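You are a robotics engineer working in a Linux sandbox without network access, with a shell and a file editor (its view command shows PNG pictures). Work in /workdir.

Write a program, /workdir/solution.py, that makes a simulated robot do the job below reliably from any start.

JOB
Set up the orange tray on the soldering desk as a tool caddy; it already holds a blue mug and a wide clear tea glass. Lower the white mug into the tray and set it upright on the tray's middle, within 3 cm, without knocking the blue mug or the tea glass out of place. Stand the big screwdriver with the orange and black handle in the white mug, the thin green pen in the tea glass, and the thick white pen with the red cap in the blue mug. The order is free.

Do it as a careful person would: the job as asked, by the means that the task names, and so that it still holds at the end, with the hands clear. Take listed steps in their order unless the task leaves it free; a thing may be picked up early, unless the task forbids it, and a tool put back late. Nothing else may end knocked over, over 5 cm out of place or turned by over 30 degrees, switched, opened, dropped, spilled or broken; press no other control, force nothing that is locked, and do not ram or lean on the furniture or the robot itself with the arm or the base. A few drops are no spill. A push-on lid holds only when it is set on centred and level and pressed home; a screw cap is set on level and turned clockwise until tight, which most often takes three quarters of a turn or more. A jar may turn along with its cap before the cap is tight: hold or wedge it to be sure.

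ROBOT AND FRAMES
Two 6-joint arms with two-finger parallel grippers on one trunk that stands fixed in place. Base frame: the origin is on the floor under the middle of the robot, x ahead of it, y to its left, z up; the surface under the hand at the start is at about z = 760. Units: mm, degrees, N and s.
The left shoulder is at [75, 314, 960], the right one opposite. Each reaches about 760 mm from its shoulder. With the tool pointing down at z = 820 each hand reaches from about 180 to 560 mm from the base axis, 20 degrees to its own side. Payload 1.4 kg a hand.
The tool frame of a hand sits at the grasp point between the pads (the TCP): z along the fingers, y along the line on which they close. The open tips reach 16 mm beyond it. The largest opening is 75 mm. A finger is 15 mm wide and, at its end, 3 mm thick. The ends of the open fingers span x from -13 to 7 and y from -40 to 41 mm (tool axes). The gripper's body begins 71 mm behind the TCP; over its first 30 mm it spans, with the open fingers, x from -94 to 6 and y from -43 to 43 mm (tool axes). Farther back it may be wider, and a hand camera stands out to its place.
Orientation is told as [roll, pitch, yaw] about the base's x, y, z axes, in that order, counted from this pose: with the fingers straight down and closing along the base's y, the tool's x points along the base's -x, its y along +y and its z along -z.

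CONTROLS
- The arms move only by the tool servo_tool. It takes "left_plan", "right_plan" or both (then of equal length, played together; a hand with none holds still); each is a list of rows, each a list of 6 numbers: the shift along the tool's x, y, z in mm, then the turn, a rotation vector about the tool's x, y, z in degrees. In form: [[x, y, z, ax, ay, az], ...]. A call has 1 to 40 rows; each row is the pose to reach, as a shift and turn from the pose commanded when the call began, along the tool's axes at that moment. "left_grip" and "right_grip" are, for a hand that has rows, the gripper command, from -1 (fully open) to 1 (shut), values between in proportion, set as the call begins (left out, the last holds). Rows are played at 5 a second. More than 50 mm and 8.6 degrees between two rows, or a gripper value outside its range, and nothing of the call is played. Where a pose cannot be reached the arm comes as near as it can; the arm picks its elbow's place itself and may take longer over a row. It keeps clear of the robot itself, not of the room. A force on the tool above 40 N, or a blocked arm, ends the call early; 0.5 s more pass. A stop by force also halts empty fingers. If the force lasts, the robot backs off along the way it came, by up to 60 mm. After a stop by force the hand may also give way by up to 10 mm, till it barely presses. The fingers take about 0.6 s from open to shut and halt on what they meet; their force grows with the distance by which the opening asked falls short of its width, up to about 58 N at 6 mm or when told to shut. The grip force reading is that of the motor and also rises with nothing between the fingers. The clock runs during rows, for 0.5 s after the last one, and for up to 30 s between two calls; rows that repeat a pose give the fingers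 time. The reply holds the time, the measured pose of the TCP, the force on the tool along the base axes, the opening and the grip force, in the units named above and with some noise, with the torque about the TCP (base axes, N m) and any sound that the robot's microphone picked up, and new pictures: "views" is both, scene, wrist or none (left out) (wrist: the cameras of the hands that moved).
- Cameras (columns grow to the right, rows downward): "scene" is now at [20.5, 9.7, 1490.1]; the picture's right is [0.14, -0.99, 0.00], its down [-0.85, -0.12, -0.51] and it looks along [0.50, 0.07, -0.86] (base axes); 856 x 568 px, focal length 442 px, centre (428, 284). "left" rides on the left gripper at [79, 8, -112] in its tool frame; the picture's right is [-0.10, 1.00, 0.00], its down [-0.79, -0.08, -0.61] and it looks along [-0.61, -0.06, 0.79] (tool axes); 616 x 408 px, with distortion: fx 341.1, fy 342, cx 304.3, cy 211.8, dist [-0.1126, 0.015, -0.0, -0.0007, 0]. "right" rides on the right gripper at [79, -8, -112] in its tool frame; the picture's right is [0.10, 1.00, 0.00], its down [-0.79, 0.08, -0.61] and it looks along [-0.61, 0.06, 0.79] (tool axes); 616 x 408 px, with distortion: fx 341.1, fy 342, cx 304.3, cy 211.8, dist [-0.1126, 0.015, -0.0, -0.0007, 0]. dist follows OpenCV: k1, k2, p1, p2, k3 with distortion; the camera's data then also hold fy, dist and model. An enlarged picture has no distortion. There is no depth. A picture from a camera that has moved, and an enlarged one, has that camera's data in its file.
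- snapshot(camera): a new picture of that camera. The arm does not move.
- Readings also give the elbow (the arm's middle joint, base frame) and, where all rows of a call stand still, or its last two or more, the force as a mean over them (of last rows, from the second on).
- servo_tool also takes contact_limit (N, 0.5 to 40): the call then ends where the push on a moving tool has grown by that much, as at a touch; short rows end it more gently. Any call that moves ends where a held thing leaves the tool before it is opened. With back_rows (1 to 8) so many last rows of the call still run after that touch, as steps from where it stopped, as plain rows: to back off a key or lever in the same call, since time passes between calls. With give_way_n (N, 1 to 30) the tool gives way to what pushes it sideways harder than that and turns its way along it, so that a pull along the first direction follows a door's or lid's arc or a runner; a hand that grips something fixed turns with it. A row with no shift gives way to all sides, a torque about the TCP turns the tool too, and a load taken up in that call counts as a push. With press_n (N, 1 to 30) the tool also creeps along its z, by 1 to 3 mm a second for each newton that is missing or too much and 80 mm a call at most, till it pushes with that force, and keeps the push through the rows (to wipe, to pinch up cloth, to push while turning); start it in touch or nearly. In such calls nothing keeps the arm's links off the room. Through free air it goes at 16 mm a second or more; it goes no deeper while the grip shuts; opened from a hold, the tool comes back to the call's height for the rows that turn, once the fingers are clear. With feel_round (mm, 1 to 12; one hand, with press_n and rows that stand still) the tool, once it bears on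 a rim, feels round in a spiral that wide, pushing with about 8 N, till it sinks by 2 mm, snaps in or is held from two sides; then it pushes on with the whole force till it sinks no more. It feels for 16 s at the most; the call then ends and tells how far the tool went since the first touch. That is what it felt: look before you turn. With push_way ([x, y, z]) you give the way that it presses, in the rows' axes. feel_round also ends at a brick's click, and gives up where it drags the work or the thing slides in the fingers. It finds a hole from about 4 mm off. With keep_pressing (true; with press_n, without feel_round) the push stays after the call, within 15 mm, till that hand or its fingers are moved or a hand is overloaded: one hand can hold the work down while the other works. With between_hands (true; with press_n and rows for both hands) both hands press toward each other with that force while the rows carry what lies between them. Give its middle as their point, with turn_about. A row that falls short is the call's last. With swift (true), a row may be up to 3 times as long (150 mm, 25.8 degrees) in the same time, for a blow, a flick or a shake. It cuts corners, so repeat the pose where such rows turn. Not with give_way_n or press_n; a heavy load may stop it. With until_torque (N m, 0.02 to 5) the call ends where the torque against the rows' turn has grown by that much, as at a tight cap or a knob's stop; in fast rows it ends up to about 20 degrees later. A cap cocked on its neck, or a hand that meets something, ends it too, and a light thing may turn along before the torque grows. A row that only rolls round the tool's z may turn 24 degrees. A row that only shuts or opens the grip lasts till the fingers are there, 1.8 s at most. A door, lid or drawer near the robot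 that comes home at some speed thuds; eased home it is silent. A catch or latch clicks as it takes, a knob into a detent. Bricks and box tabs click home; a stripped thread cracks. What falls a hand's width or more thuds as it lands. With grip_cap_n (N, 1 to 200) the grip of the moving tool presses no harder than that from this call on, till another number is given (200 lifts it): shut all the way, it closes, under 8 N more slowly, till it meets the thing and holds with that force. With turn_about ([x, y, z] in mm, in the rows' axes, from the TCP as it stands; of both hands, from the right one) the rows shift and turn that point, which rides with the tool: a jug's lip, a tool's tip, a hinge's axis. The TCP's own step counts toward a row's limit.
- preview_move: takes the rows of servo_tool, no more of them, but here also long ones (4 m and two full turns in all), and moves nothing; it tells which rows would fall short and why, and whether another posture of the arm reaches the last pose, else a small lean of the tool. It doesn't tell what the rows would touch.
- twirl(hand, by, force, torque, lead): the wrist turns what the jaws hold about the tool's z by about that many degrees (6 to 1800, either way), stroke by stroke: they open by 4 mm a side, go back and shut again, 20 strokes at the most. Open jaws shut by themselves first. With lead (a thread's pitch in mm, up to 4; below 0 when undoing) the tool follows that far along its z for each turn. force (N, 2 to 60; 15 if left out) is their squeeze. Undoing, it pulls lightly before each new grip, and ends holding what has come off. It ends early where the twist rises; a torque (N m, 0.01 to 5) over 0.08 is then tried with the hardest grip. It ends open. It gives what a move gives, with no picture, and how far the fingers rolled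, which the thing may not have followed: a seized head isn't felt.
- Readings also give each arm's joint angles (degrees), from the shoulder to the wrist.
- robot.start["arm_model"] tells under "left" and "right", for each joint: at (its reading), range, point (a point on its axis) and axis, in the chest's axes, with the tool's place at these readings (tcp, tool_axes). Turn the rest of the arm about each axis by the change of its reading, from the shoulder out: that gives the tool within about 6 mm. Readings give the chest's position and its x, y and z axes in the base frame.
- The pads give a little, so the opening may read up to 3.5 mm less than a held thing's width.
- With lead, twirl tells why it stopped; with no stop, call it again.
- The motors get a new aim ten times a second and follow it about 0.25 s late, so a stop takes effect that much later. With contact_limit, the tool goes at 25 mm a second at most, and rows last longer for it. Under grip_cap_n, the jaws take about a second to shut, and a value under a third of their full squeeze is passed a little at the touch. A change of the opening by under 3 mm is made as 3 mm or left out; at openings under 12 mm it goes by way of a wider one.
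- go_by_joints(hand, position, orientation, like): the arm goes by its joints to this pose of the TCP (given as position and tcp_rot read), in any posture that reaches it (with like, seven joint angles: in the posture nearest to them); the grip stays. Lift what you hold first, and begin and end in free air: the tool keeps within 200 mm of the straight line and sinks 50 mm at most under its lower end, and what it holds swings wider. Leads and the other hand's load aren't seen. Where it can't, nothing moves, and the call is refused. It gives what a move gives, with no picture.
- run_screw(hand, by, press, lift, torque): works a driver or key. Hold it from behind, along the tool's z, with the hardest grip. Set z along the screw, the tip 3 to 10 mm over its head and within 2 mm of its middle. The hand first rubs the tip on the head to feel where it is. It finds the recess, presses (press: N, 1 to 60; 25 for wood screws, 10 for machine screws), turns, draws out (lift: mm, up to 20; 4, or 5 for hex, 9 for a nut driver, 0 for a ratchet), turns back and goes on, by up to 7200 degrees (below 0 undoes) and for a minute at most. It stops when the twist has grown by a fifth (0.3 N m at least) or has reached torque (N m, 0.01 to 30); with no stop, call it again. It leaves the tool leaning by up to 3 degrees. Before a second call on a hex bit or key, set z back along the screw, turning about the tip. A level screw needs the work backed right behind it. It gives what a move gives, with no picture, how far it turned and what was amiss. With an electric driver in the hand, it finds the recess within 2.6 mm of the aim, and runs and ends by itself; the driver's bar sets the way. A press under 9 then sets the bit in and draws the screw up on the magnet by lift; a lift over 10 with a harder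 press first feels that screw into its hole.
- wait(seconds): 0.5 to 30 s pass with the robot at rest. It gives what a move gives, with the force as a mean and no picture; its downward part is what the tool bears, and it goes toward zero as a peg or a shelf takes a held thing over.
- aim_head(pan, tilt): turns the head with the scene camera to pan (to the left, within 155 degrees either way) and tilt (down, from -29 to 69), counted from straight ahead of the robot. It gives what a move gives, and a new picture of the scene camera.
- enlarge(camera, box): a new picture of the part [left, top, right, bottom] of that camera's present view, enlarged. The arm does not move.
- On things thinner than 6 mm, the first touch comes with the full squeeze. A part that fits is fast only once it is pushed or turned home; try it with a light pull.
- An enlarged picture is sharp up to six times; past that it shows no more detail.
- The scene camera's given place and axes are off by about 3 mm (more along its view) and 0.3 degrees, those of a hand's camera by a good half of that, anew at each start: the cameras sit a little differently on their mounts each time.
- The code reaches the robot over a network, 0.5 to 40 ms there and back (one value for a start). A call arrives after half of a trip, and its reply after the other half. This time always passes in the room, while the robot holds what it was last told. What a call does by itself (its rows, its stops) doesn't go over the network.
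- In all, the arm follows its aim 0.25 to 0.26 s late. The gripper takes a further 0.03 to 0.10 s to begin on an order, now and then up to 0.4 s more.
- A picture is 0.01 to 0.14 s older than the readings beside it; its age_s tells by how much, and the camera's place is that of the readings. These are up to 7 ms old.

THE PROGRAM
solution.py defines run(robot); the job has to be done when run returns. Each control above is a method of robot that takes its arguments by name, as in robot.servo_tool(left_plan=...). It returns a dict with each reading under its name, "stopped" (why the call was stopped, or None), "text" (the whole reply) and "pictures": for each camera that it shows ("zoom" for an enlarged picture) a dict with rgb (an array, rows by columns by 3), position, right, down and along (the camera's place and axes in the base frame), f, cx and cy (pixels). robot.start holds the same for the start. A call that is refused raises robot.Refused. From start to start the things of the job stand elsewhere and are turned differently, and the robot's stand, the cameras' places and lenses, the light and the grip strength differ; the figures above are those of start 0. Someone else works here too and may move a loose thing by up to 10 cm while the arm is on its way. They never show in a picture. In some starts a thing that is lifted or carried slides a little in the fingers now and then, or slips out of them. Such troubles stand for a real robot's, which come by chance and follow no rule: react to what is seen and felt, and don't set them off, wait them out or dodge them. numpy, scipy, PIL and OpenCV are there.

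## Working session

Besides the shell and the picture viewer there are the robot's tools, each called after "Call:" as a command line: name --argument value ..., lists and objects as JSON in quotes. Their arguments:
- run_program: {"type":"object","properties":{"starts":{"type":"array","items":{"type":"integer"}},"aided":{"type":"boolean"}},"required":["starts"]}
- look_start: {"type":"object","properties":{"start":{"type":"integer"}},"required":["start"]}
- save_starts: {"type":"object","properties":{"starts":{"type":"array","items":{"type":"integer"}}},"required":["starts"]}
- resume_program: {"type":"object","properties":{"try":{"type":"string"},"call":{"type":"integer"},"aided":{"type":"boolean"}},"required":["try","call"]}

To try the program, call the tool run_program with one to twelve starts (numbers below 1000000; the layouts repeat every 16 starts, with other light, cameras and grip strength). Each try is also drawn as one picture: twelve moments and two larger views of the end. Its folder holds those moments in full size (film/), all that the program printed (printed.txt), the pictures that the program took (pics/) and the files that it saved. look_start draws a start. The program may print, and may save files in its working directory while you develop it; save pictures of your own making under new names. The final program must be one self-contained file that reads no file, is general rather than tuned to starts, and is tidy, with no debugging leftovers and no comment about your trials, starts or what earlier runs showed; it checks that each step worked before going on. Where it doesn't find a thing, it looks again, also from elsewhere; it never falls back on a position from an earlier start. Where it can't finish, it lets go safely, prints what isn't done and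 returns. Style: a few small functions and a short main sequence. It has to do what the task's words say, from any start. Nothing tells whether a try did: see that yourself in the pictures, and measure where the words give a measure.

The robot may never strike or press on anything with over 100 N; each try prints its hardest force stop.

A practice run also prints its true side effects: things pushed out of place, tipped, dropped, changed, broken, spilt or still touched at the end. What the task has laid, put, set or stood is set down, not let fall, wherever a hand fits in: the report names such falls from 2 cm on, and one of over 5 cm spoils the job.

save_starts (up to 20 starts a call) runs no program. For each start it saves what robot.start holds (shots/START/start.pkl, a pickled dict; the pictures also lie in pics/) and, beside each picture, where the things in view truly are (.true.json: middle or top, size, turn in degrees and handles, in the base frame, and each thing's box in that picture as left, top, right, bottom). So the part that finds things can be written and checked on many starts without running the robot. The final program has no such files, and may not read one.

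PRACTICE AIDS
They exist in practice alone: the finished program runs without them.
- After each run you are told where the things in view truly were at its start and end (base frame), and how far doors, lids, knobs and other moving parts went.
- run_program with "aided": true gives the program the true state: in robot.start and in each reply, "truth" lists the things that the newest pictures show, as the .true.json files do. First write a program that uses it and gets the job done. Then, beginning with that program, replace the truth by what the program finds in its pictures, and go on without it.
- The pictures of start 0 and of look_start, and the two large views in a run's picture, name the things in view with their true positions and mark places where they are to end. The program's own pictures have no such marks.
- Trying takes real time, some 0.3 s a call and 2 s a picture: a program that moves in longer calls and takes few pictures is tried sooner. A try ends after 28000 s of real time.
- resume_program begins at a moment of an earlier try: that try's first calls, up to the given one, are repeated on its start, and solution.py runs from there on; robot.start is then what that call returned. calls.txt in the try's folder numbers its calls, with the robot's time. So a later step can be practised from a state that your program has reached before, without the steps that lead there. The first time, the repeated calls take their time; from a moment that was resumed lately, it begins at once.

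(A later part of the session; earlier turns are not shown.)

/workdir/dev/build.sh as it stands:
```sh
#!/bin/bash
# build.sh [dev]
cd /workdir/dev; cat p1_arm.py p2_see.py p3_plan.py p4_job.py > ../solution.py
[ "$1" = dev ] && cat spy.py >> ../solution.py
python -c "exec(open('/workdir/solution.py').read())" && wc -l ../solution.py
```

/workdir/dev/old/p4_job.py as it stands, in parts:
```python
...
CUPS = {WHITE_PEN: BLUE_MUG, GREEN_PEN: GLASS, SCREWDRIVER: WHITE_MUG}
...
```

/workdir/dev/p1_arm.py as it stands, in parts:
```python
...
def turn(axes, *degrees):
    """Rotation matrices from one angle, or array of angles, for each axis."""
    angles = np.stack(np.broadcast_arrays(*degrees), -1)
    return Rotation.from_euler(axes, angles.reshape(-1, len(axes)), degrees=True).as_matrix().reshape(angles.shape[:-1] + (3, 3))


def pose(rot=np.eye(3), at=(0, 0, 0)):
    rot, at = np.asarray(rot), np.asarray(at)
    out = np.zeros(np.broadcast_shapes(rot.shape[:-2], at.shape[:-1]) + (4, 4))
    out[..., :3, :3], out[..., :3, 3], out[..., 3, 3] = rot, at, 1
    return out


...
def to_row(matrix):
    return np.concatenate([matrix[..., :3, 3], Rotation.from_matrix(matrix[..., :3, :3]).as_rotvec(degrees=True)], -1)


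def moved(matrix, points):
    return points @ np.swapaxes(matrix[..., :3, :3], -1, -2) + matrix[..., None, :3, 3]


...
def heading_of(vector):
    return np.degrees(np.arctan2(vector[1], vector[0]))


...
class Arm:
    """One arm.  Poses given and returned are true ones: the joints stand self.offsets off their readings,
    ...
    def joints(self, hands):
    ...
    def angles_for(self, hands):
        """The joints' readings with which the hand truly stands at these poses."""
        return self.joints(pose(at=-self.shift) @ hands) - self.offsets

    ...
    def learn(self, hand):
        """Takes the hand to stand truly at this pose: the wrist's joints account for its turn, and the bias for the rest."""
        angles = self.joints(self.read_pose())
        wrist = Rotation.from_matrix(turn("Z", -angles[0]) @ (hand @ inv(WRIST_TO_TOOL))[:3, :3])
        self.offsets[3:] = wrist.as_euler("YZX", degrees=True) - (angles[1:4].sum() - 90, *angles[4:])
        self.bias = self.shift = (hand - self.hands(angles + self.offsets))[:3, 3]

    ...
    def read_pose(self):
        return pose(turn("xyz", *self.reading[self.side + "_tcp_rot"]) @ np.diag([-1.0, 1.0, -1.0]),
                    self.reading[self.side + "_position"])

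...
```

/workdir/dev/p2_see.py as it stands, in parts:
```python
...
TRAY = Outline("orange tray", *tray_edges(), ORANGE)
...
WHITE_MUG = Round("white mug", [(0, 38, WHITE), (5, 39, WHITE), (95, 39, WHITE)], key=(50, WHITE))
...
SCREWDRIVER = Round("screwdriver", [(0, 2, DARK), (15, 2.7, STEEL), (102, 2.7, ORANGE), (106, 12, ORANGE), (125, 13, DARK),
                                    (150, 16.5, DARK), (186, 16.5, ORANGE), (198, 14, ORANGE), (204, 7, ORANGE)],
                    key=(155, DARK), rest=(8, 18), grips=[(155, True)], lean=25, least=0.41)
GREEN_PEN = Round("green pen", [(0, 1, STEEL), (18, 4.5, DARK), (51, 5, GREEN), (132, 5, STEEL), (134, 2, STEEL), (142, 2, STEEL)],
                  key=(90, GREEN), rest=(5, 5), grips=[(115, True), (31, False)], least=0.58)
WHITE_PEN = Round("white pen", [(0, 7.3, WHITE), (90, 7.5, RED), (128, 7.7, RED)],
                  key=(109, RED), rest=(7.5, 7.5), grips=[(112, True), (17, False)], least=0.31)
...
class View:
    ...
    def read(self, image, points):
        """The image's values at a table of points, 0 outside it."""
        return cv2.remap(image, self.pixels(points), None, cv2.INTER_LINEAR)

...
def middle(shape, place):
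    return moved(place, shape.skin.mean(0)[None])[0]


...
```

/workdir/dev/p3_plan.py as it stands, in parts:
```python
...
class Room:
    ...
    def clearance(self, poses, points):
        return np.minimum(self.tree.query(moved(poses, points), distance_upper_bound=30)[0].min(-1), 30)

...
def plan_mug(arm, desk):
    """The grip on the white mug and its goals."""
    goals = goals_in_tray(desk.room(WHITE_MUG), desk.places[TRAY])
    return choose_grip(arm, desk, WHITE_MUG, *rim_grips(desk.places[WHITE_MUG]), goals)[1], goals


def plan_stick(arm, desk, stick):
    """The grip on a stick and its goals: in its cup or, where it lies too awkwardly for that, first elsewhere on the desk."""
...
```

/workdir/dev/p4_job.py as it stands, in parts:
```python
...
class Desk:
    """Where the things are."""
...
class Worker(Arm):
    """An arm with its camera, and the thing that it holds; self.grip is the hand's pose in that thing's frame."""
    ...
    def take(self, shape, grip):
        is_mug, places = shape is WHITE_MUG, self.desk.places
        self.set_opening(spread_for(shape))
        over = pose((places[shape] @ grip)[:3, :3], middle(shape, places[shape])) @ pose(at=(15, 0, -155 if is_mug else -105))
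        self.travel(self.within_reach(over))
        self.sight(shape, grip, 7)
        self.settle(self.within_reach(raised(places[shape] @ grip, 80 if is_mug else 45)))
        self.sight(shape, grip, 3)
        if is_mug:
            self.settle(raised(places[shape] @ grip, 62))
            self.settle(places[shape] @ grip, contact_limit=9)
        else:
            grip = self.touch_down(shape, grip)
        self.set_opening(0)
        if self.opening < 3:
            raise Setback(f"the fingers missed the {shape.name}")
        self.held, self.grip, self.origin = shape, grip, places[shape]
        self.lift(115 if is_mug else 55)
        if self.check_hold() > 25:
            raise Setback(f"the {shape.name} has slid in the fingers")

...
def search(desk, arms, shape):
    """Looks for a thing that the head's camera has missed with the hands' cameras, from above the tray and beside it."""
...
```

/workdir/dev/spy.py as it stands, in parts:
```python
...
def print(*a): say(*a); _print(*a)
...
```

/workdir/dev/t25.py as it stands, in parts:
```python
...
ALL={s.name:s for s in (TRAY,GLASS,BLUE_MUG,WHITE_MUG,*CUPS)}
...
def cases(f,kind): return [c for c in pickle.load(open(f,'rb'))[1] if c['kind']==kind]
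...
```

View /workdir/runs/022_start24/sheet0.jpg

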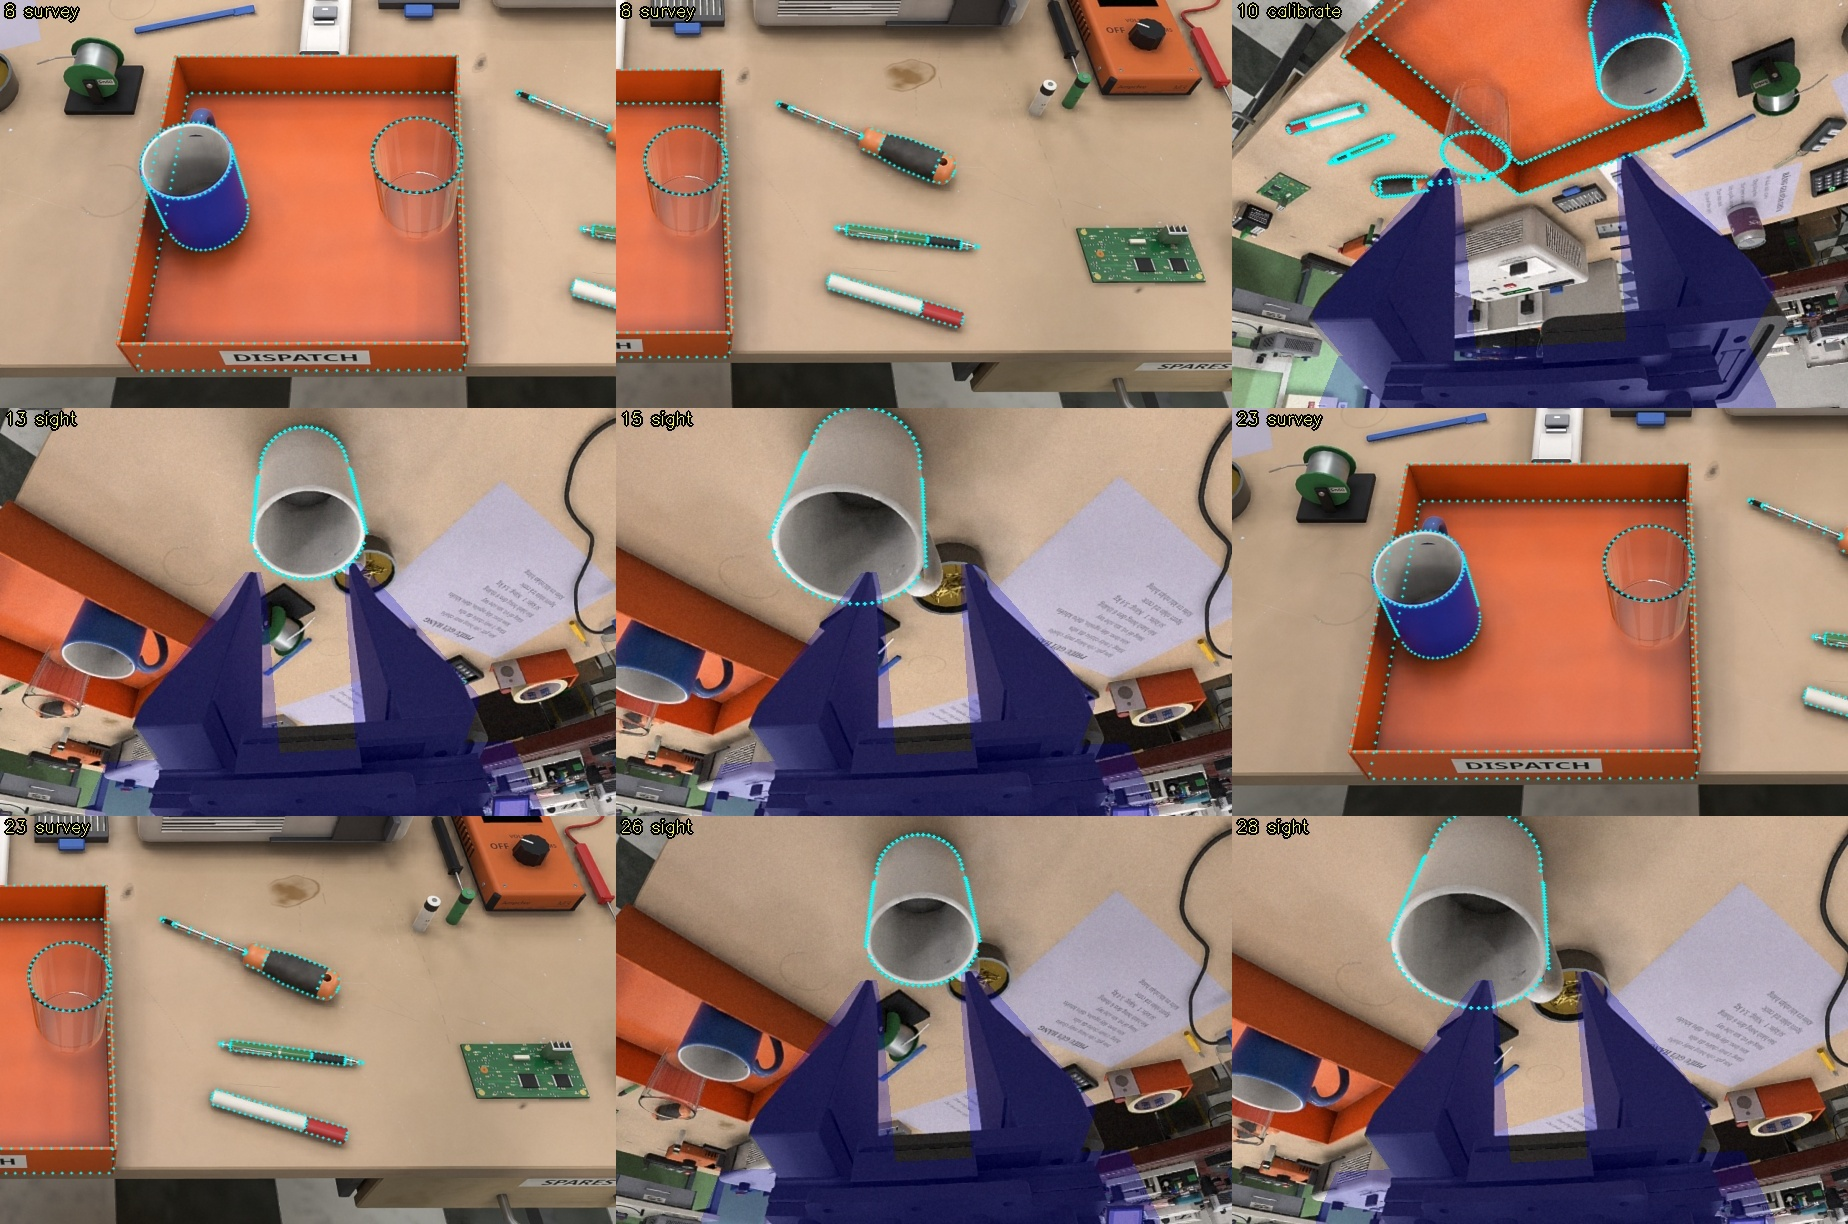

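```bash
cd /workdir/dev; sed -i 's/contact_limit=9/contact_limit=12/' p4_job.py; ./build.sh dev; rm -f trace.txt ../trace.txt; cat > t26.py <<'E'
import pickle, numpy as np
exec(open('t25.py').read().split("if __name__")[0])
class R: pass
r=R(); r.start=pickle.load(open('../shots/0/start.pkl','rb'))
L,C=pickle.load(open('../runs/022_start27/log.pkl','rb'))
for c in C:
    if c['kind']=='calibrate':
        arm=Arm(r,c['side']); arm.reading=L[c['n']-1][2]; arm.learn(c['hand']); print(arm.offsets, arm.bias, to_row(inv(arm.hand)@c['hand']), arm.angles_for(c['hand'])-arm.joints(arm.read_pose()))
E
OPENBLAS_NUM_THREADS=1 python t26.py
```

```text
1062 ../solution.py
[ 0.   0.   0.   1.6  0.8 -0.3] [12.3  3.2  3.9] [ 0.  0.  0.  0. -0. -0.] [ 0. -0.  0.  0. -0. -0.]
[ 0.   0.   0.   2.8 -1.4  1.2] [15.8  5.5 -7. ] [-0.  0.  0. -0. -0.  0.] [ 0.  0. -0.  0.  0.  0.]
```

Call:
run_program --starts '[27,29,30,31,43]'

```text
start 27: the program ran to its end; ended at 317 s after 132 calls; force stops 0; side effects: none; picture: runs/023_start27/film.png
truly, at the start (base frame, mm): mug middle [499.0, 359.0, 807.0], turned 0.0 degrees; dispatch tray top [595.0, 51.0, 763.0], turned -90.0 degrees; pen middle [559.0, -181.0, 765.0], turned -108.0 degrees; tea glass middle [604.0, -48.0, 809.0], turned -90.0 degrees; cross screwdriver middle [655.0, -230.0, 775.0], turned -68.0 degrees; flux pen middle [470.0, -290.0, 767.0], turned 96.0 degrees; mug middle [613.0, 148.0, 810.0], turned 0.0 degrees; cracked ballast board middle [550.0, -500.0, 772.0], turned -90.0 degrees; desk spares drawer middle [588.0, -550.0, 659.0], slid to 0.0 (shut 0.0, open 312.0); new lamp module middle [550.0, -650.0, 790.0], turned -90.0 degrees; dispatch tray middle [595.0, 51.0, 790.0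], turned -90.0 degrees
truly, at the end (base frame, mm): mug middle [601.0, 36.0, 810.0], turned -40.0 degrees; pen middle [612.0, -38.0, 832.0], turned 43.0 degrees; tea glass middle [604.0, -48.0, 809.0], turned -90.0 degrees; cross screwdriver middle [605.0, 75.0, 864.0], turned -120.0 degrees; flux pen middle [599.0, 157.0, 834.0], turned 18.0 degrees; mug middle [613.0, 148.0, 810.0], turned 0.0 degrees; new lamp module middle [550.0, -650.0, 790.0], turned -90.0 degrees; cracked ballast board middle [550.0, -500.0, 772.0], turned -90.0 degrees
truly, parts that move: desk spares drawer slides from 0 (shut) to 312 (open) mm: 0 at the start, 0 to 0 on the way, 0 at the end; air conditioner remote battery lid turns from 0 (shut) to 105 (open) degrees: -0 at the start, -0 to -0 on the way, -0 at the end; solder spool reel turns from 0 (shut) to 360 (open) degrees: 0 at the start, 0 to 0 on the way, 0 at the end; air conditioner remote down button slides from 0 (shut) to 3 (open) mm: -0 at the start, -0 to -0 on the way, -0 at the end; shutter key fob down button slides from 0 (shut) to 3 (open) mm: -0 at the start, -0 to -0 on the way, -0 at the end; air conditioner remote up button slides from 0 (shut) to 3 (open) mm: -0 at the start, -0 to -0 on the way, -0 at the end; air conditioner remote power button slides from 0 (shut) to 3 (open) mm: -0 at the start, -0 to -0 on the way, -0 at the end; white projector lens shutter slides from 0 (shut) to 66 (open) mm: 0 at the start, 0 to 0 on the way, 0 at the end
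Not in place: nothing

start 29: the program ran to its end; ended at 305 s after 132 calls; force stops 0; side effects: none; picture: runs/023_start29/film.png
truly, at the start (base frame, mm): mug middle [467.0, 282.0, 807.0], turned 0.0 degrees; dispatch tray top [445.0, 51.0, 763.0], turned -90.0 degrees; pen middle [441.0, -255.0, 765.0], turned 88.0 degrees; tea glass middle [454.0, -48.0, 809.0], turned -90.0 degrees; cross screwdriver middle [505.0, -220.0, 775.0], turned 84.0 degrees; flux pen middle [340.0, -313.0, 767.0], turned 78.0 degrees; mug middle [463.0, 148.0, 810.0], turned 0.0 degrees; solder spool reel middle [595.0, 275.0, 800.0], turned to 0.0 degrees (shut 0.0, open 360.0); solder spool middle [595.0, 285.0, 790.0], turned -90.0 degrees; cracked ballast board middle [400.0, -500.0, 772.0], turned -90.0 degrees; brass wool pot middle [595.0, 400.0, 769.0], turned -90.0 degrees; flat rechargeable cell middle [590.0, -480.0, 785.0], turned -90.0 degrees; dispatch tray middle [445.0, 51.0, 790.0], turned -90.0 degrees; white projector lens shutter middle [692.0, -396.0, 815.0], slid to 0.0 (shut 0.0, open 66.0); pry stick middle [694.0, 196.0, 763.0], turned -75.0 degrees; desk spares drawer middle [438.0, -550.0, 659.0], slid to 0.0 (shut 0.0, open 312.0)
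truly, at the end (base frame, mm): mug middle [450.0, 39.0, 810.0], turned -36.0 degrees; dispatch tray top [445.0, 51.0, 763.0], turned -90.0 degrees; pen middle [462.0, -40.0, 832.0], turned -121.0 degrees; tea glass middle [454.0, -48.0, 809.0], turned -90.0 degrees; cross screwdriver middle [461.0, 70.0, 864.0], turned -148.0 degrees; flux pen middle [451.0, 158.0, 834.0], turned 18.0 degrees; mug middle [463.0, 148.0, 810.0], turned 0.0 degrees; new lamp module middle [400.0, -650.0, 790.0], turned -90.0 degrees; cracked ballast board middle [400.0, -500.0, 772.0], turned -90.0 degrees; desk spares drawer middle [438.0, -550.0, 659.0], slid to 0.0 (shut 0.0, open 312.0); flat rechargeable cell middle [590.0, -480.0, 785.0], turned -90.0 degrees; rechargeable cell middle [580.0, -440.0, 785.0], turned -90.0 degrees
truly, parts that move: solder spool reel turns from 0 (shut) to 360 (open) degrees: 0 at the start, 0 to 0 on the way, 0 at the end; white projector lens shutter slides from 0 (shut) to 66 (open) mm: 0 at the start, 0 to 0 on the way, 0 at the end; desk spares drawer slides from 0 (shut) to 312 (open) mm: 0 at the start, 0 to 0 on the way, 0 at the end; white projector focus dial turns from 0 (shut) to 120 (open) degrees: 0 at the start, 0 to 0 on the way, 0 at the end; multimeter range dial turns from 0 (shut) to 120 (open) degrees: 0 at the start, 0 to 0 on the way, 0 at the end; white projector lamp cover turns from 0 (shut) to 105 (open) degrees: -0 at the start, -0 to -0 on the way, -0 at the end; air conditioner remote battery lid turns from 0 (shut) to 105 (open) degrees: -0 at the start, -0 to -0 on the way, -0 at the end; air conditioner remote down button slides from 0 (shut) to 3 (open) mm: -0 at the start, -0 to -0 on the way, -0 at the end
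Not in place: nothing

start 30: the program ran to its end; ended at 308 s after 129 calls; force stops 0; side effects: none; picture: runs/023_start30/film.png
truly, at the start (base frame, mm): mug middle [396.0, 204.0, 807.0], turned 0.0 degrees; dispatch tray top [495.0, 1.0, 763.0], turned -90.0 degrees; pen middle [488.0, -254.0, 765.0], turned 95.0 degrees; tea glass middle [504.0, -98.0, 809.0], turned -90.0 degrees; cross screwdriver middle [598.0, -308.0, 775.0], turned 52.0 degrees; flux pen middle [411.0, -382.0, 767.0], turned -28.0 degrees; mug middle [513.0, 98.0, 810.0], turned 0.0 degrees; solder spool reel middle [645.0, 225.0, 800.0], turned to 0.0 degrees (shut 0.0, open 360.0); brass wool pot middle [645.0, 350.0, 769.0], turned -90.0 degrees; solder spool middle [645.0, 235.0, 790.0], turned -90.0 degrees; cracked ballast board middle [450.0, -550.0, 772.0], turned -90.0 degrees; dispatch tray middle [495.0, 1.0, 790.0], turned -90.0 degrees; flat rechargeable cell middle [640.0, -530.0, 785.0], turned -90.0 degrees; white projector lens shutter middle [742.0, -446.0, 815.0], slid to 0.0 (shut 0.0, open 66.0); desk spares drawer middle [488.0, -600.0, 659.0], slid to 0.0 (shut 0.0, open 312.0); pry stick middle [744.0, 146.0, 763.0], turned -75.0 degrees
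truly, at the end (base frame, mm): mug middle [500.0, 8.0, 810.0], turned 35.0 degrees; pen middle [496.0, -87.0, 831.0], turned -80.0 degrees; tea glass middle [504.0, -98.0, 809.0], turned -90.0 degrees; cross screwdriver middle [517.0, 0.0, 864.0], turned 175.0 degrees; flux pen middle [510.0, 110.0, 833.0], turned 37.0 degrees; mug middle [513.0, 98.0, 810.0], turned 0.0 degrees; cracked ballast board middle [450.0, -550.0, 772.0], turned -90.0 degrees; new lamp module middle [450.0, -700.0, 790.0], turned -90.0 degrees; desk spares drawer middle [488.0, -600.0, 659.0], slid to 0.0 (shut 0.0, open 312.0)
truly, parts that move: solder spool reel turns from 0 (shut) to 360 (open) degrees: 0 at the start, 0 to 0 on the way, 0 at the end; white projector lens shutter slides from 0 (shut) to 66 (open) mm: 0 at the start, 0 to 0 on the way, 0 at the end; desk spares drawer slides from 0 (shut) to 312 (open) mm: 0 at the start, 0 to 0 on the way, 0 at the end; air conditioner remote battery lid turns from 0 (shut) to 105 (open) degrees: -0 at the start, -0 to -0 on the way, -0 at the end; white projector lamp cover turns from 0 (shut) to 105 (open) degrees: -0 at the start, -0 to -0 on the way, -0 at the end; white projector focus dial turns from 0 (shut) to 120 (open) degrees: 0 at the start, 0 to 0 on the way, 0 at the end; air conditioner remote down button slides from 0 (shut) to 3 (open) mm: -0 at the start, -0 to -0 on the way, -0 at the end; air conditioner remote up button slides from 0 (shut) to 3 (open) mm: -0 at the start, -0 to -0 on the way, -0 at the end
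Not in place: nothing

start 31: the program ran to its end; ended at 307 s after 129 calls; force stops 0; side effects: none; picture: runs/023_start31/film.png
truly, at the start (base frame, mm): mug middle [422.0, 219.0, 807.0], turned 0.0 degrees; dispatch tray top [495.0, 1.0, 763.0], turned -90.0 degrees; pen middle [485.0, -301.0, 765.0], turned -104.0 degrees; tea glass middle [504.0, -98.0, 809.0], turned -90.0 degrees; cross screwdriver middle [584.0, -359.0, 775.0], turned -99.0 degrees; flux pen middle [399.0, -232.0, 767.0], turned -108.0 degrees; mug middle [513.0, 98.0, 810.0], turned 0.0 degrees; solder spool reel middle [645.0, 225.0, 800.0], turned to 0.0 degrees (shut 0.0, open 360.0); brass wool pot middle [645.0, 350.0, 769.0], turned -90.0 degrees; cracked ballast board middle [450.0, -550.0, 772.0], turned -90.0 degrees; solder spool middle [645.0, 235.0, 790.0], turned -90.0 degrees; rechargeable cell middle [630.0, -490.0, 785.0], turned -90.0 degrees; dispatch tray middle [495.0, 1.0, 790.0], turned -90.0 degrees; flat rechargeable cell middle [640.0, -530.0, 785.0], turned -90.0 degrees; white projector lens shutter middle [742.0, -446.0, 815.0], slid to 0.0 (shut 0.0, open 66.0); desk spares drawer middle [488.0, -600.0, 659.0], slid to 0.0 (shut 0.0, open 312.0)
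truly, at the end (base frame, mm): mug middle [499.0, -11.0, 810.0], turned -40.0 degrees; pen middle [511.0, -87.0, 832.0], turned 60.0 degrees; tea glass middle [504.0, -98.0, 809.0], turned -90.0 degrees; cross screwdriver middle [514.0, 15.0, 864.0], turned -148.0 degrees; flux pen middle [485.0, 84.0, 833.0], turned -134.0 degrees; mug middle [513.0, 98.0, 810.0], turned 0.0 degrees; cracked ballast board middle [450.0, -550.0, 772.0], turned -90.0 degrees; new lamp module middle [450.0, -700.0, 790.0], turned -90.0 degrees; desk spares drawer middle [488.0, -600.0, 659.0], slid to 0.0 (shut 0.0, open 312.0)
truly, parts that move: solder spool reel turns from 0 (shut) to 360 (open) degrees: 0 at the start, 0 to 0 on the way, 0 at the end; white projector lens shutter slides from 0 (shut) to 66 (open) mm: 0 at the start, 0 to 0 on the way, 0 at the end; desk spares drawer slides from 0 (shut) to 312 (open) mm: 0 at the start, 0 to 0 on the way, 0 at the end; air conditioner remote battery lid turns from 0 (shut) to 105 (open) degrees: -0 at the start, -0 to -0 on the way, -0 at the end; white projector lamp cover turns from 0 (shut) to 105 (open) degrees: -0 at the start, -0 to -0 on the way, -0 at the end; air conditioner remote down button slides from 0 (shut) to 3 (open) mm: -0 at the start, -0 to -0 on the way, -0 at the end; air conditioner remote up button slides from 0 (shut) to 3 (open) mm: -0 at the start, -0 to -0 on the way, -0 at the end; air conditioner remote power button slides from 0 (shut) to 3 (open) mm: -0 at the start, -0 to -0 on the way, -0 at the end
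Not in place: nothing

start 43: the program ran to its end; ended at 317 s after 134 calls; force stops 0; side effects: none; picture: runs/023_start43/film.png
truly, at the start (base frame, mm): mug middle [499.0, 359.0, 807.0], turned 0.0 degrees; dispatch tray top [595.0, 51.0, 763.0], turned -90.0 degrees; pen middle [559.0, -181.0, 765.0], turned -108.0 degrees; tea glass middle [604.0, -48.0, 809.0], turned -90.0 degrees; cross screwdriver middle [655.0, -230.0, 775.0], turned -68.0 degrees; flux pen middle [470.0, -290.0, 767.0], turned 96.0 degrees; mug middle [613.0, 148.0, 810.0], turned 0.0 degrees; cracked ballast board middle [550.0, -500.0, 772.0], turned -90.0 degrees; desk spares drawer middle [588.0, -550.0, 659.0], slid to 0.0 (shut 0.0, open 312.0); new lamp module middle [550.0, -650.0, 790.0], turned -90.0 degrees; dispatch tray middle [595.0, 51.0, 790.0], turned -90.0 degrees
truly, at the end (base frame, mm): mug middle [600.0, 36.0, 810.0], turned -45.0 degrees; pen middle [617.0, -27.0, 840.0], turned 52.0 degrees; tea glass middle [605.0, -47.0, 809.0], turned -90.0 degrees; cross screwdriver middle [605.0, 75.0, 864.0], turned -113.0 degrees; flux pen middle [604.0, 160.0, 834.0], turned -42.0 degrees; mug middle [613.0, 148.0, 810.0], turned 0.0 degrees; new lamp module middle [550.0, -650.0, 790.0], turned -90.0 degrees; cracked ballast board middle [550.0, -500.0, 772.0], turned -90.0 degrees
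truly, parts that move: desk spares drawer slides from 0 (shut) to 312 (open) mm: 0 at the start, 0 to 0 on the way, 0 at the end; air conditioner remote battery lid turns from 0 (shut) to 105 (open) degrees: -0 at the start, -0 to -0 on the way, -0 at the end; solder spool reel turns from 0 (shut) to 360 (open) degrees: 0 at the start, 0 to 0 on the way, 0 at the end; air conditioner remote down button slides from 0 (shut) to 3 (open) mm: -0 at the start, -0 to -0 on the way, -0 at the end; shutter key fob down button slides from 0 (shut) to 3 (open) mm: -0 at the start, -0 to -0 on the way, -0 at the end; air conditioner remote up button slides from 0 (shut) to 3 (open) mm: -0 at the start, -0 to -0 on the way, -0 at the end; air conditioner remote power button slides from 0 (shut) to 3 (open) mm: -0 at the start, -0 to -0 on the way, -0 at the end; white projector lens shutter slides from 0 (shut) to 66 (open) mm: 0 at the start, 0 to 0 on the way, 0 at the end
Not in place: nothing
```

```bash
cd /workdir; grep -A12 'TAKE green' runs/023_start43/trace.txt | cut -c1-300; ls runs/023_start43/pics | tail -5; grep -h 'hold green' -A3 runs/02[0-3]_start*/trace.txt | grep -B1 'LET GO' | grep lower | sed -E 's/^\[[^]]*\] //' | cut -c1-60 | paste - - | head -14
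python - <<'E'
import cv2,glob,numpy as np
f=sorted(glob.glob('/workdir/runs/023_start43/pics/*zoom*.png'))
ims=[cv2.imread(x) for x in f[-3:-2]+f[-8:-7]]
cv2.imwrite('/workdir/pics/a.png',np.hstack([cv2.resize(i,(856,568)) for i in ims]))
E
```

```text
[75 t171] TAKE green pen right joints [ -4.  53.  83.  38.  23. 106.] grip [12.  0. 26.] [-91.   0.  41.]
[78 t185] sight green pen  shift [ 9.1 -3.2 -2.8] turn -0.3 m0.92 dz -7.3
[81 t188] sight green pen  shift [ 8.9 -0.  -2.8] turn -0.0 m0.91 dz -0.8
[84 t196] lower -> -3 off [-0.1  0.5] rot [0.3 0.9 0.1] z 826 [795, 781, 781] F [2.0, 4.9, 5.3]
[85 t196] sight green pen  shift [ 9.3 -1.   0.4] turn -0.1 m0.69 dz 0.6
[86 t199] shut -> 8.2
[89 t202] hold green pen 3 in hand [-0.  -0.2  0.4  0.2 -1.  -0.3] shift [ 8.  -0.9 -0.6] 0.68/0.7 0.83/0.7 w 8.2 err 
[93 t215] hold green pen 3 in hand [ 0.9 -0.4  0.1  0.4 -1.2 -0.3] shift [ 7.6 -1.7 -2.7] 0.59/0.7 0.88/0.7 w 8.2 err 
[98 t230] lower -> 4 off [2.7 1.1] rot [-0.2 -1.5 -0.8] z 1011 [950, 919, 901, 901] F [1.2, 1.1, 2.5, 4.0]
[98 t230] LET GO joints [ 18.  46.  75.  10.  30. -23.] [604. -50. 891.] tilt 55
[105 t243] survey  front 440 tra [594,47,775] -0 m0.46|wpen [601,152,821] 20 m0.58|gla [603,-50,809] 0 m0.82|bmug [598,145,810] 0 m0.62|wmug [590,43,810] -44 m0.92|gpen [625,-29,836] -57 m0.68|scr [644,-206,772] 111 m0.56
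[105 t243] TAKE screwdriver right joints [ 12.  69.  43.  53.  11. -98.] grip [  9.  -3. 154.] [-96.  27.  10.]
[108 t260] sight screwdriver  shift [ 7.8 -2.1 -2.8] turn 1.1 m0.76 dz 2.7
161_zoom.png
162_zoom.json
162_zoom.png
163_zoom.json
163_zoom.png
lower -> 5 off [0.9 1.9] rot [-0.1 -2.2 -2.1] z 1018 [968, 9	lower -> -1 off [0.9 0.1] rot [-0.3 -1.5 -1.7] z 1012 [960, 
lower -> 5 off [1.7 0.6] rot [ 0.1 -0.7 -0.5] z 1000 [941, 9	lower -> 4 off [1.4 2. ] rot [-0.3 -1.5 -0.7] z 1014 [959, 9
lower -> -3 off [ 0.6 -0.3] rot [-0.  -0.3  0.2] z 822 [791,	lower -> 2 off [4.  2.4] rot [ 0.1 -2.  -0.1] z 1005 [951, 8
lower -> -1 off [2.  2.1] rot [-0.1 -1.2  0. ] z 1009 [961, 	lower -> 1 off [2.2 2.8] rot [-0.3 -2.1 -0.7] z 1003 [952, 8
lower -> -4 off [2.4 1.8] rot [-0.4 -2.4 -0.7] z 1013 [961, 	lower -> 4 off [1.9 1.1] rot [ 0.1 -1.2 -1. ] z 1005 [952, 9
lower -> 1 off [1.2 2.4] rot [-0.8 -2.3 -1. ] z 1002 [949, 9	lower -> 1 off [2.1 1. ] rot [ 0.6 -1.1 -0.9] z 1013 [958, 9
lower -> -1 off [1.7 0.4] rot [-0.1 -2.4 -0.6] z 1011 [959, 	lower -> 14 off [0.  0.5] rot [0.2 2.  0.4] z 1003 [954, 902
lower -> 2 off [2.9 0.7] rot [-0.7 -1.3 -0.6] z 1011 [955, 9	lower -> 2 off [2.5 2.1] rot [-0.2 -2.1 -0.8] z 1012 [960, 9
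lower -> 9 off [0.2 0.6] rot [-0.2  1.2 -0.3] z 1007 [954, 9	lower -> 1 off [1.6 0.9] rot [ 0.4 -1.9 -1.7] z 1020 [976, 9
lower -> 4 off [2.7 1.1] rot [-0.2 -1.5 -0.8] z 1011 [950, 9	
```

View /workdir/pics/a.png

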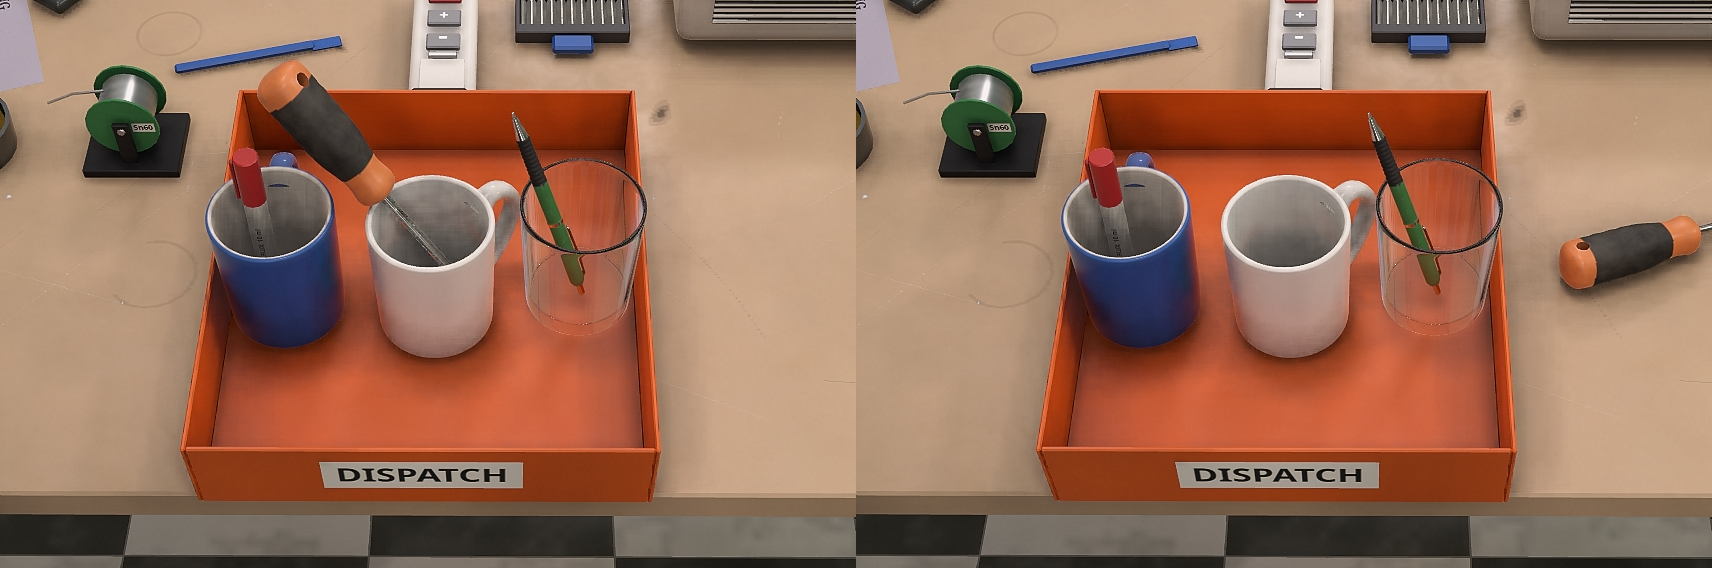

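```bash
cd /workdir; python - <<'E'
import cv2,numpy as np
a=cv2.imread('start0/pics/000_scene.png'); print(a.shape)
b=cv2.imread('runs/023_start43/film.png')
cv2.imwrite('pics/a.png',np.vstack([cv2.resize(a[150:300,200:700],None,fx=3,fy=3,interpolation=cv2.INTER_CUBIC),cv2.resize(b[720:870,100:600],None,fx=3,fy=3,interpolation=cv2.INTER_CUBIC)]))
E
grep -i -o 'goal[^}]*' shots/0/pics/*scene*.true.json | head
```

```text
(568, 856, 3)
```

View /workdir/pics/a.png

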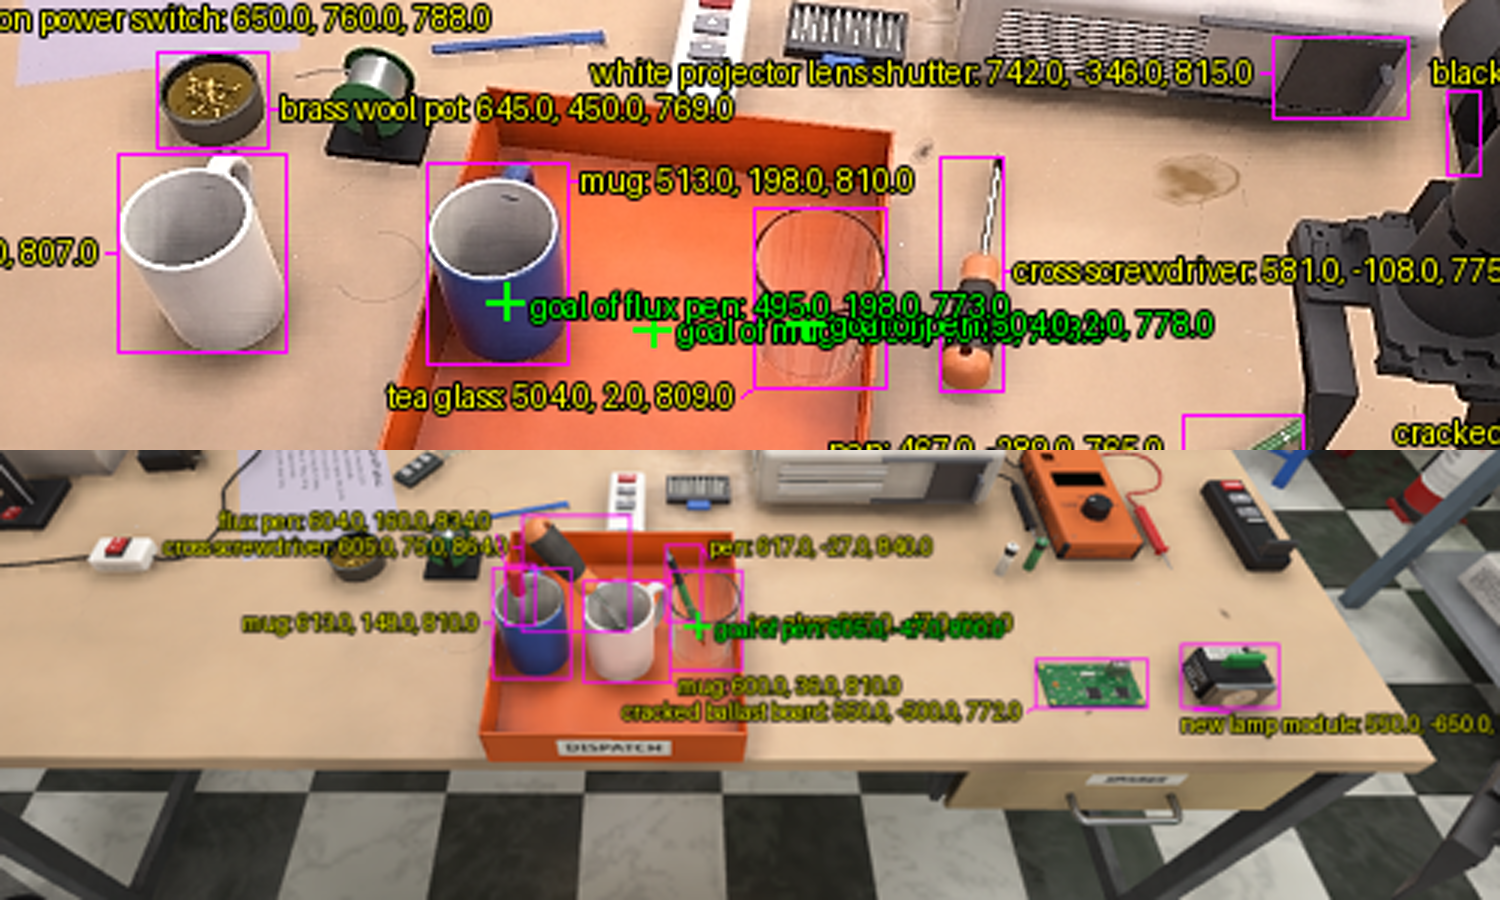

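```bash
cd /workdir/dev; cat > t27.py <<'E'
import pickle, glob, numpy as np, sys, time, re
exec(open('t25.py').read().split("if __name__")[0]); exec(open('p3_plan.py').read()); exec(open('p4_job.py').read())
class R: pass
r=R(); r.start=pickle.load(open('../shots/0/start.pkl','rb'))
try: LAY=pickle.load(open('layouts.pkl','rb'))
except Exception:
    LAY={}
    for f in sorted(glob.glob('../runs/01[7-9]_start*/log.pkl')+glob.glob('../runs/02*_start*/log.pkl')):
        n=int(re.search(r'start(\d+)',f)[1])%16; c=cases(f,'survey')[0]; LAY[n]={k:c[k] for k in ('places','clutter','front')}
    pickle.dump(LAY,open('layouts.pkl','wb'))
def desk_of(n):
    d=Desk(r); L=LAY[n]; d.places={ALL[k]:p.copy() for k,p in L['places'].items()}; d.clutter=L['clutter']; d.front=L['front']; return d
if __name__=='__main__':
    rng=np.random.default_rng(int(sys.argv[1])); count={}
    for it in range(int(sys.argv[2])):
        n=rng.integers(16); d=desk_of(n); shape=[WHITE_MUG,SCREWDRIVER,GREEN_PEN,WHITE_PEN][it%4]
        if shape in CUPS: d.places[WHITE_MUG]=pose(turn('Z',-40),d.places[TRAY][:3,3]+(-8,0,3))
        room=d.room(shape); p0=d.places[shape]
        while True:
            a=rng.uniform(0,360); sh=turn('Z',a)[:,0]*rng.uniform(30,100); piv=pose(at=middle(shape,p0))
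            p=pose(at=sh)@piv@pose(turn('Z',rng.uniform(-40,40)))@inv(piv)@p0
            pts=moved(p,shape.skin)
            if room.clearance(p[None],shape.skin)[0]>8 and pts[:,0].min()>d.front and (np.abs(middle(shape,p)-d.places[TRAY][:3,3])[:2]>150).any(): break
        d.places[shape]=p; arms=[Worker(r,s,d) for s in ('left','right')]
        arm=min(arms,key=lambda a:norm(a.base-middle(shape,p)))
        g,goals=plan_stick(arm,d,shape) if shape in CUPS else plan_mug(arm,d)
        k=(shape.name,'none' if g is None else 'relay' if goals.target is None else 'ok'); count[k]=count.get(k,0)+1
        if g is None: print(n,shape.name,middle(shape,p).round(),round(heading_of(p[:3,2] if shape in CUPS else p[:3,0])),'tray',d.places[TRAY][:2,3].round(),'reach',round(norm((middle(shape,p)-arm.base)[:2])),'clr',round(room.clearance(p[None],shape.skin)[0]),flush=True)
    print(sorted(count.items()))
E
export OPENBLAS_NUM_THREADS=1; python t27.py 0 4; (timeout 550 python t27.py 1 120 > o1.txt &  timeout 550 python t27.py 2 120 > o2.txt; wait); cat o1.txt o2.txt
```

```text
10 screwdriver [ 684. -422.  772.] 80 tray [549.   2.] reach 636 clr 30
[(('green pen', 'ok'), 1), (('screwdriver', 'none'), 1), (('white mug', 'ok'), 1), (('white pen', 'ok'), 1)]
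10 screwdriver [ 687. -313.  772.] 65 tray [549.   2.] reach 628 clr 30
7 screwdriver [ 667. -281.  772.] -91 tray [489.  48.] reach 607 clr 30
10 screwdriver [ 696. -306.  772.] 58 tray [549.   2.] reach 636 clr 30
[(('green pen', 'ok'), 27), (('green pen', 'relay'), 3), (('screwdriver', 'none'), 3), (('screwdriver', 'ok'), 19), (('screwdriver', 'relay'), 8), (('white mug', 'ok'), 30), (('white pen', 'ok'), 27), (('white pen', 'relay'), 3)]
11 screwdriver [ 684. -218.  772.] 83 tray [593.  47.] reach 629 clr 30
1 screwdriver [ 691. -306.  772.] 98 tray [543.   3.] reach 631 clr 15
[(('green pen', 'ok'), 25), (('green pen', 'relay'), 5), (('screwdriver', 'none'), 2), (('screwdriver', 'ok'), 25), (('screwdriver', 'relay'), 3), (('white mug', 'ok'), 30), (('white pen', 'ok'), 23), (('white pen', 'relay'), 7)]
```

```bash
cd /workdir/dev; cat > stats.py <<'E'
import re,glob,sys,numpy as np
np.set_printoptions(precision=2,suppress=True,linewidth=200)
for f in sorted(sum((glob.glob(f'/workdir/runs/{a}_start*/trace.txt') for a in sys.argv[1:]),[])):
    T=open(f).read().splitlines(); out=[]
    for i,l in enumerate(T):
        n=l.split()[0][1:]
        if 'calibrate' in l:
            m=[float(x) for x in re.findall(r"'(-?[\d.]+)'",l)]
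            if np.mean(m)<.38: out.append(f'{n}:cal{m}')
        if ' sight ' in l and 'FAILED' not in l:
            m=float(re.search(r' m(-?[\d.]+)',l)[1])
            if m<.33: out.append(f'{n}:sight {l.split()[4]} m{m}')
        if ' hold ' in l and 'FAILED' not in l:
            d=int(re.search(r'(\d+) in hand',l)[1]); ms=re.findall(r'(-?[\d.]+)/([\d.]+)',l)
            if d>10 or float(ms[1][0])<.45: out.append(f'{n}:hold {l.split()[3]} d{d} {ms[0][0]},{ms[1][0]}/{ms[1][1]}')
        if 'lower ->' in l and 'FAILED' not in l:
            a=int(l.split()[4]); off=[float(x) for x in re.search(r'off \[(.*?)\]',l)[1].split()]
            if abs(a)>9 or np.hypot(*off)>7: out.append(f'{n}:lower {a} {off}')
        if 'settle' in l: out.append(f'{n}:'+l.split('] ',1)[1][:40])
        if 'Setback' in l: out.append(f'{n}:SET '+l.split('Setback: ')[1][:45])
        if 'SHORT' in l or 'SOUND' in l or 'search' in l: out.append(f'{n}:'+l.split('] ',1)[1][:50])
    print(f.split('/')[3], T[-2].split('] ')[1][:40].replace('Not in place: nothing','ok'), '|', '; '.join(out))
E
python stats.py 020 021 023
```

```text
020_start16 ok | 122:SET row 12 steps farther than a row can; nothing ; 122:SET row 12 steps farther than a row can; nothing ; 122:SET row 12 steps farther than a row can; nothing 
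020_start17 ok | 57:hold white d3 0.52,0.30/0.1
020_start19 ok | 114:hold screwdriver d12 0.56,0.89/0.6
020_start20 ok | 16:SET the white mug is no longer where it was
021_start18 ok | 143:SET stopped in row 14 (right hand): the held thin; 163:SET stopped in row 8 (right hand): the held thing
021_start21 ok | 52:hold white d2 0.86,0.00/0.0; 77:lower -11 [0.1, 0.5]
021_start22 ok | 113:SET stopped in row 8 (right hand): the held thing
021_start33 ok | 
023_start27 ok | 15:sight mug m0.18; 32:lower 3 [6.4, -3.1]
023_start29 ok | 
023_start30 ok | 
023_start31 ok | 13:sight mug m0.3
023_start43 ok | 21:settle None 3 [4.2 0.7 3.3]; 28:hold white d14 0.05,0.77/0.4
```

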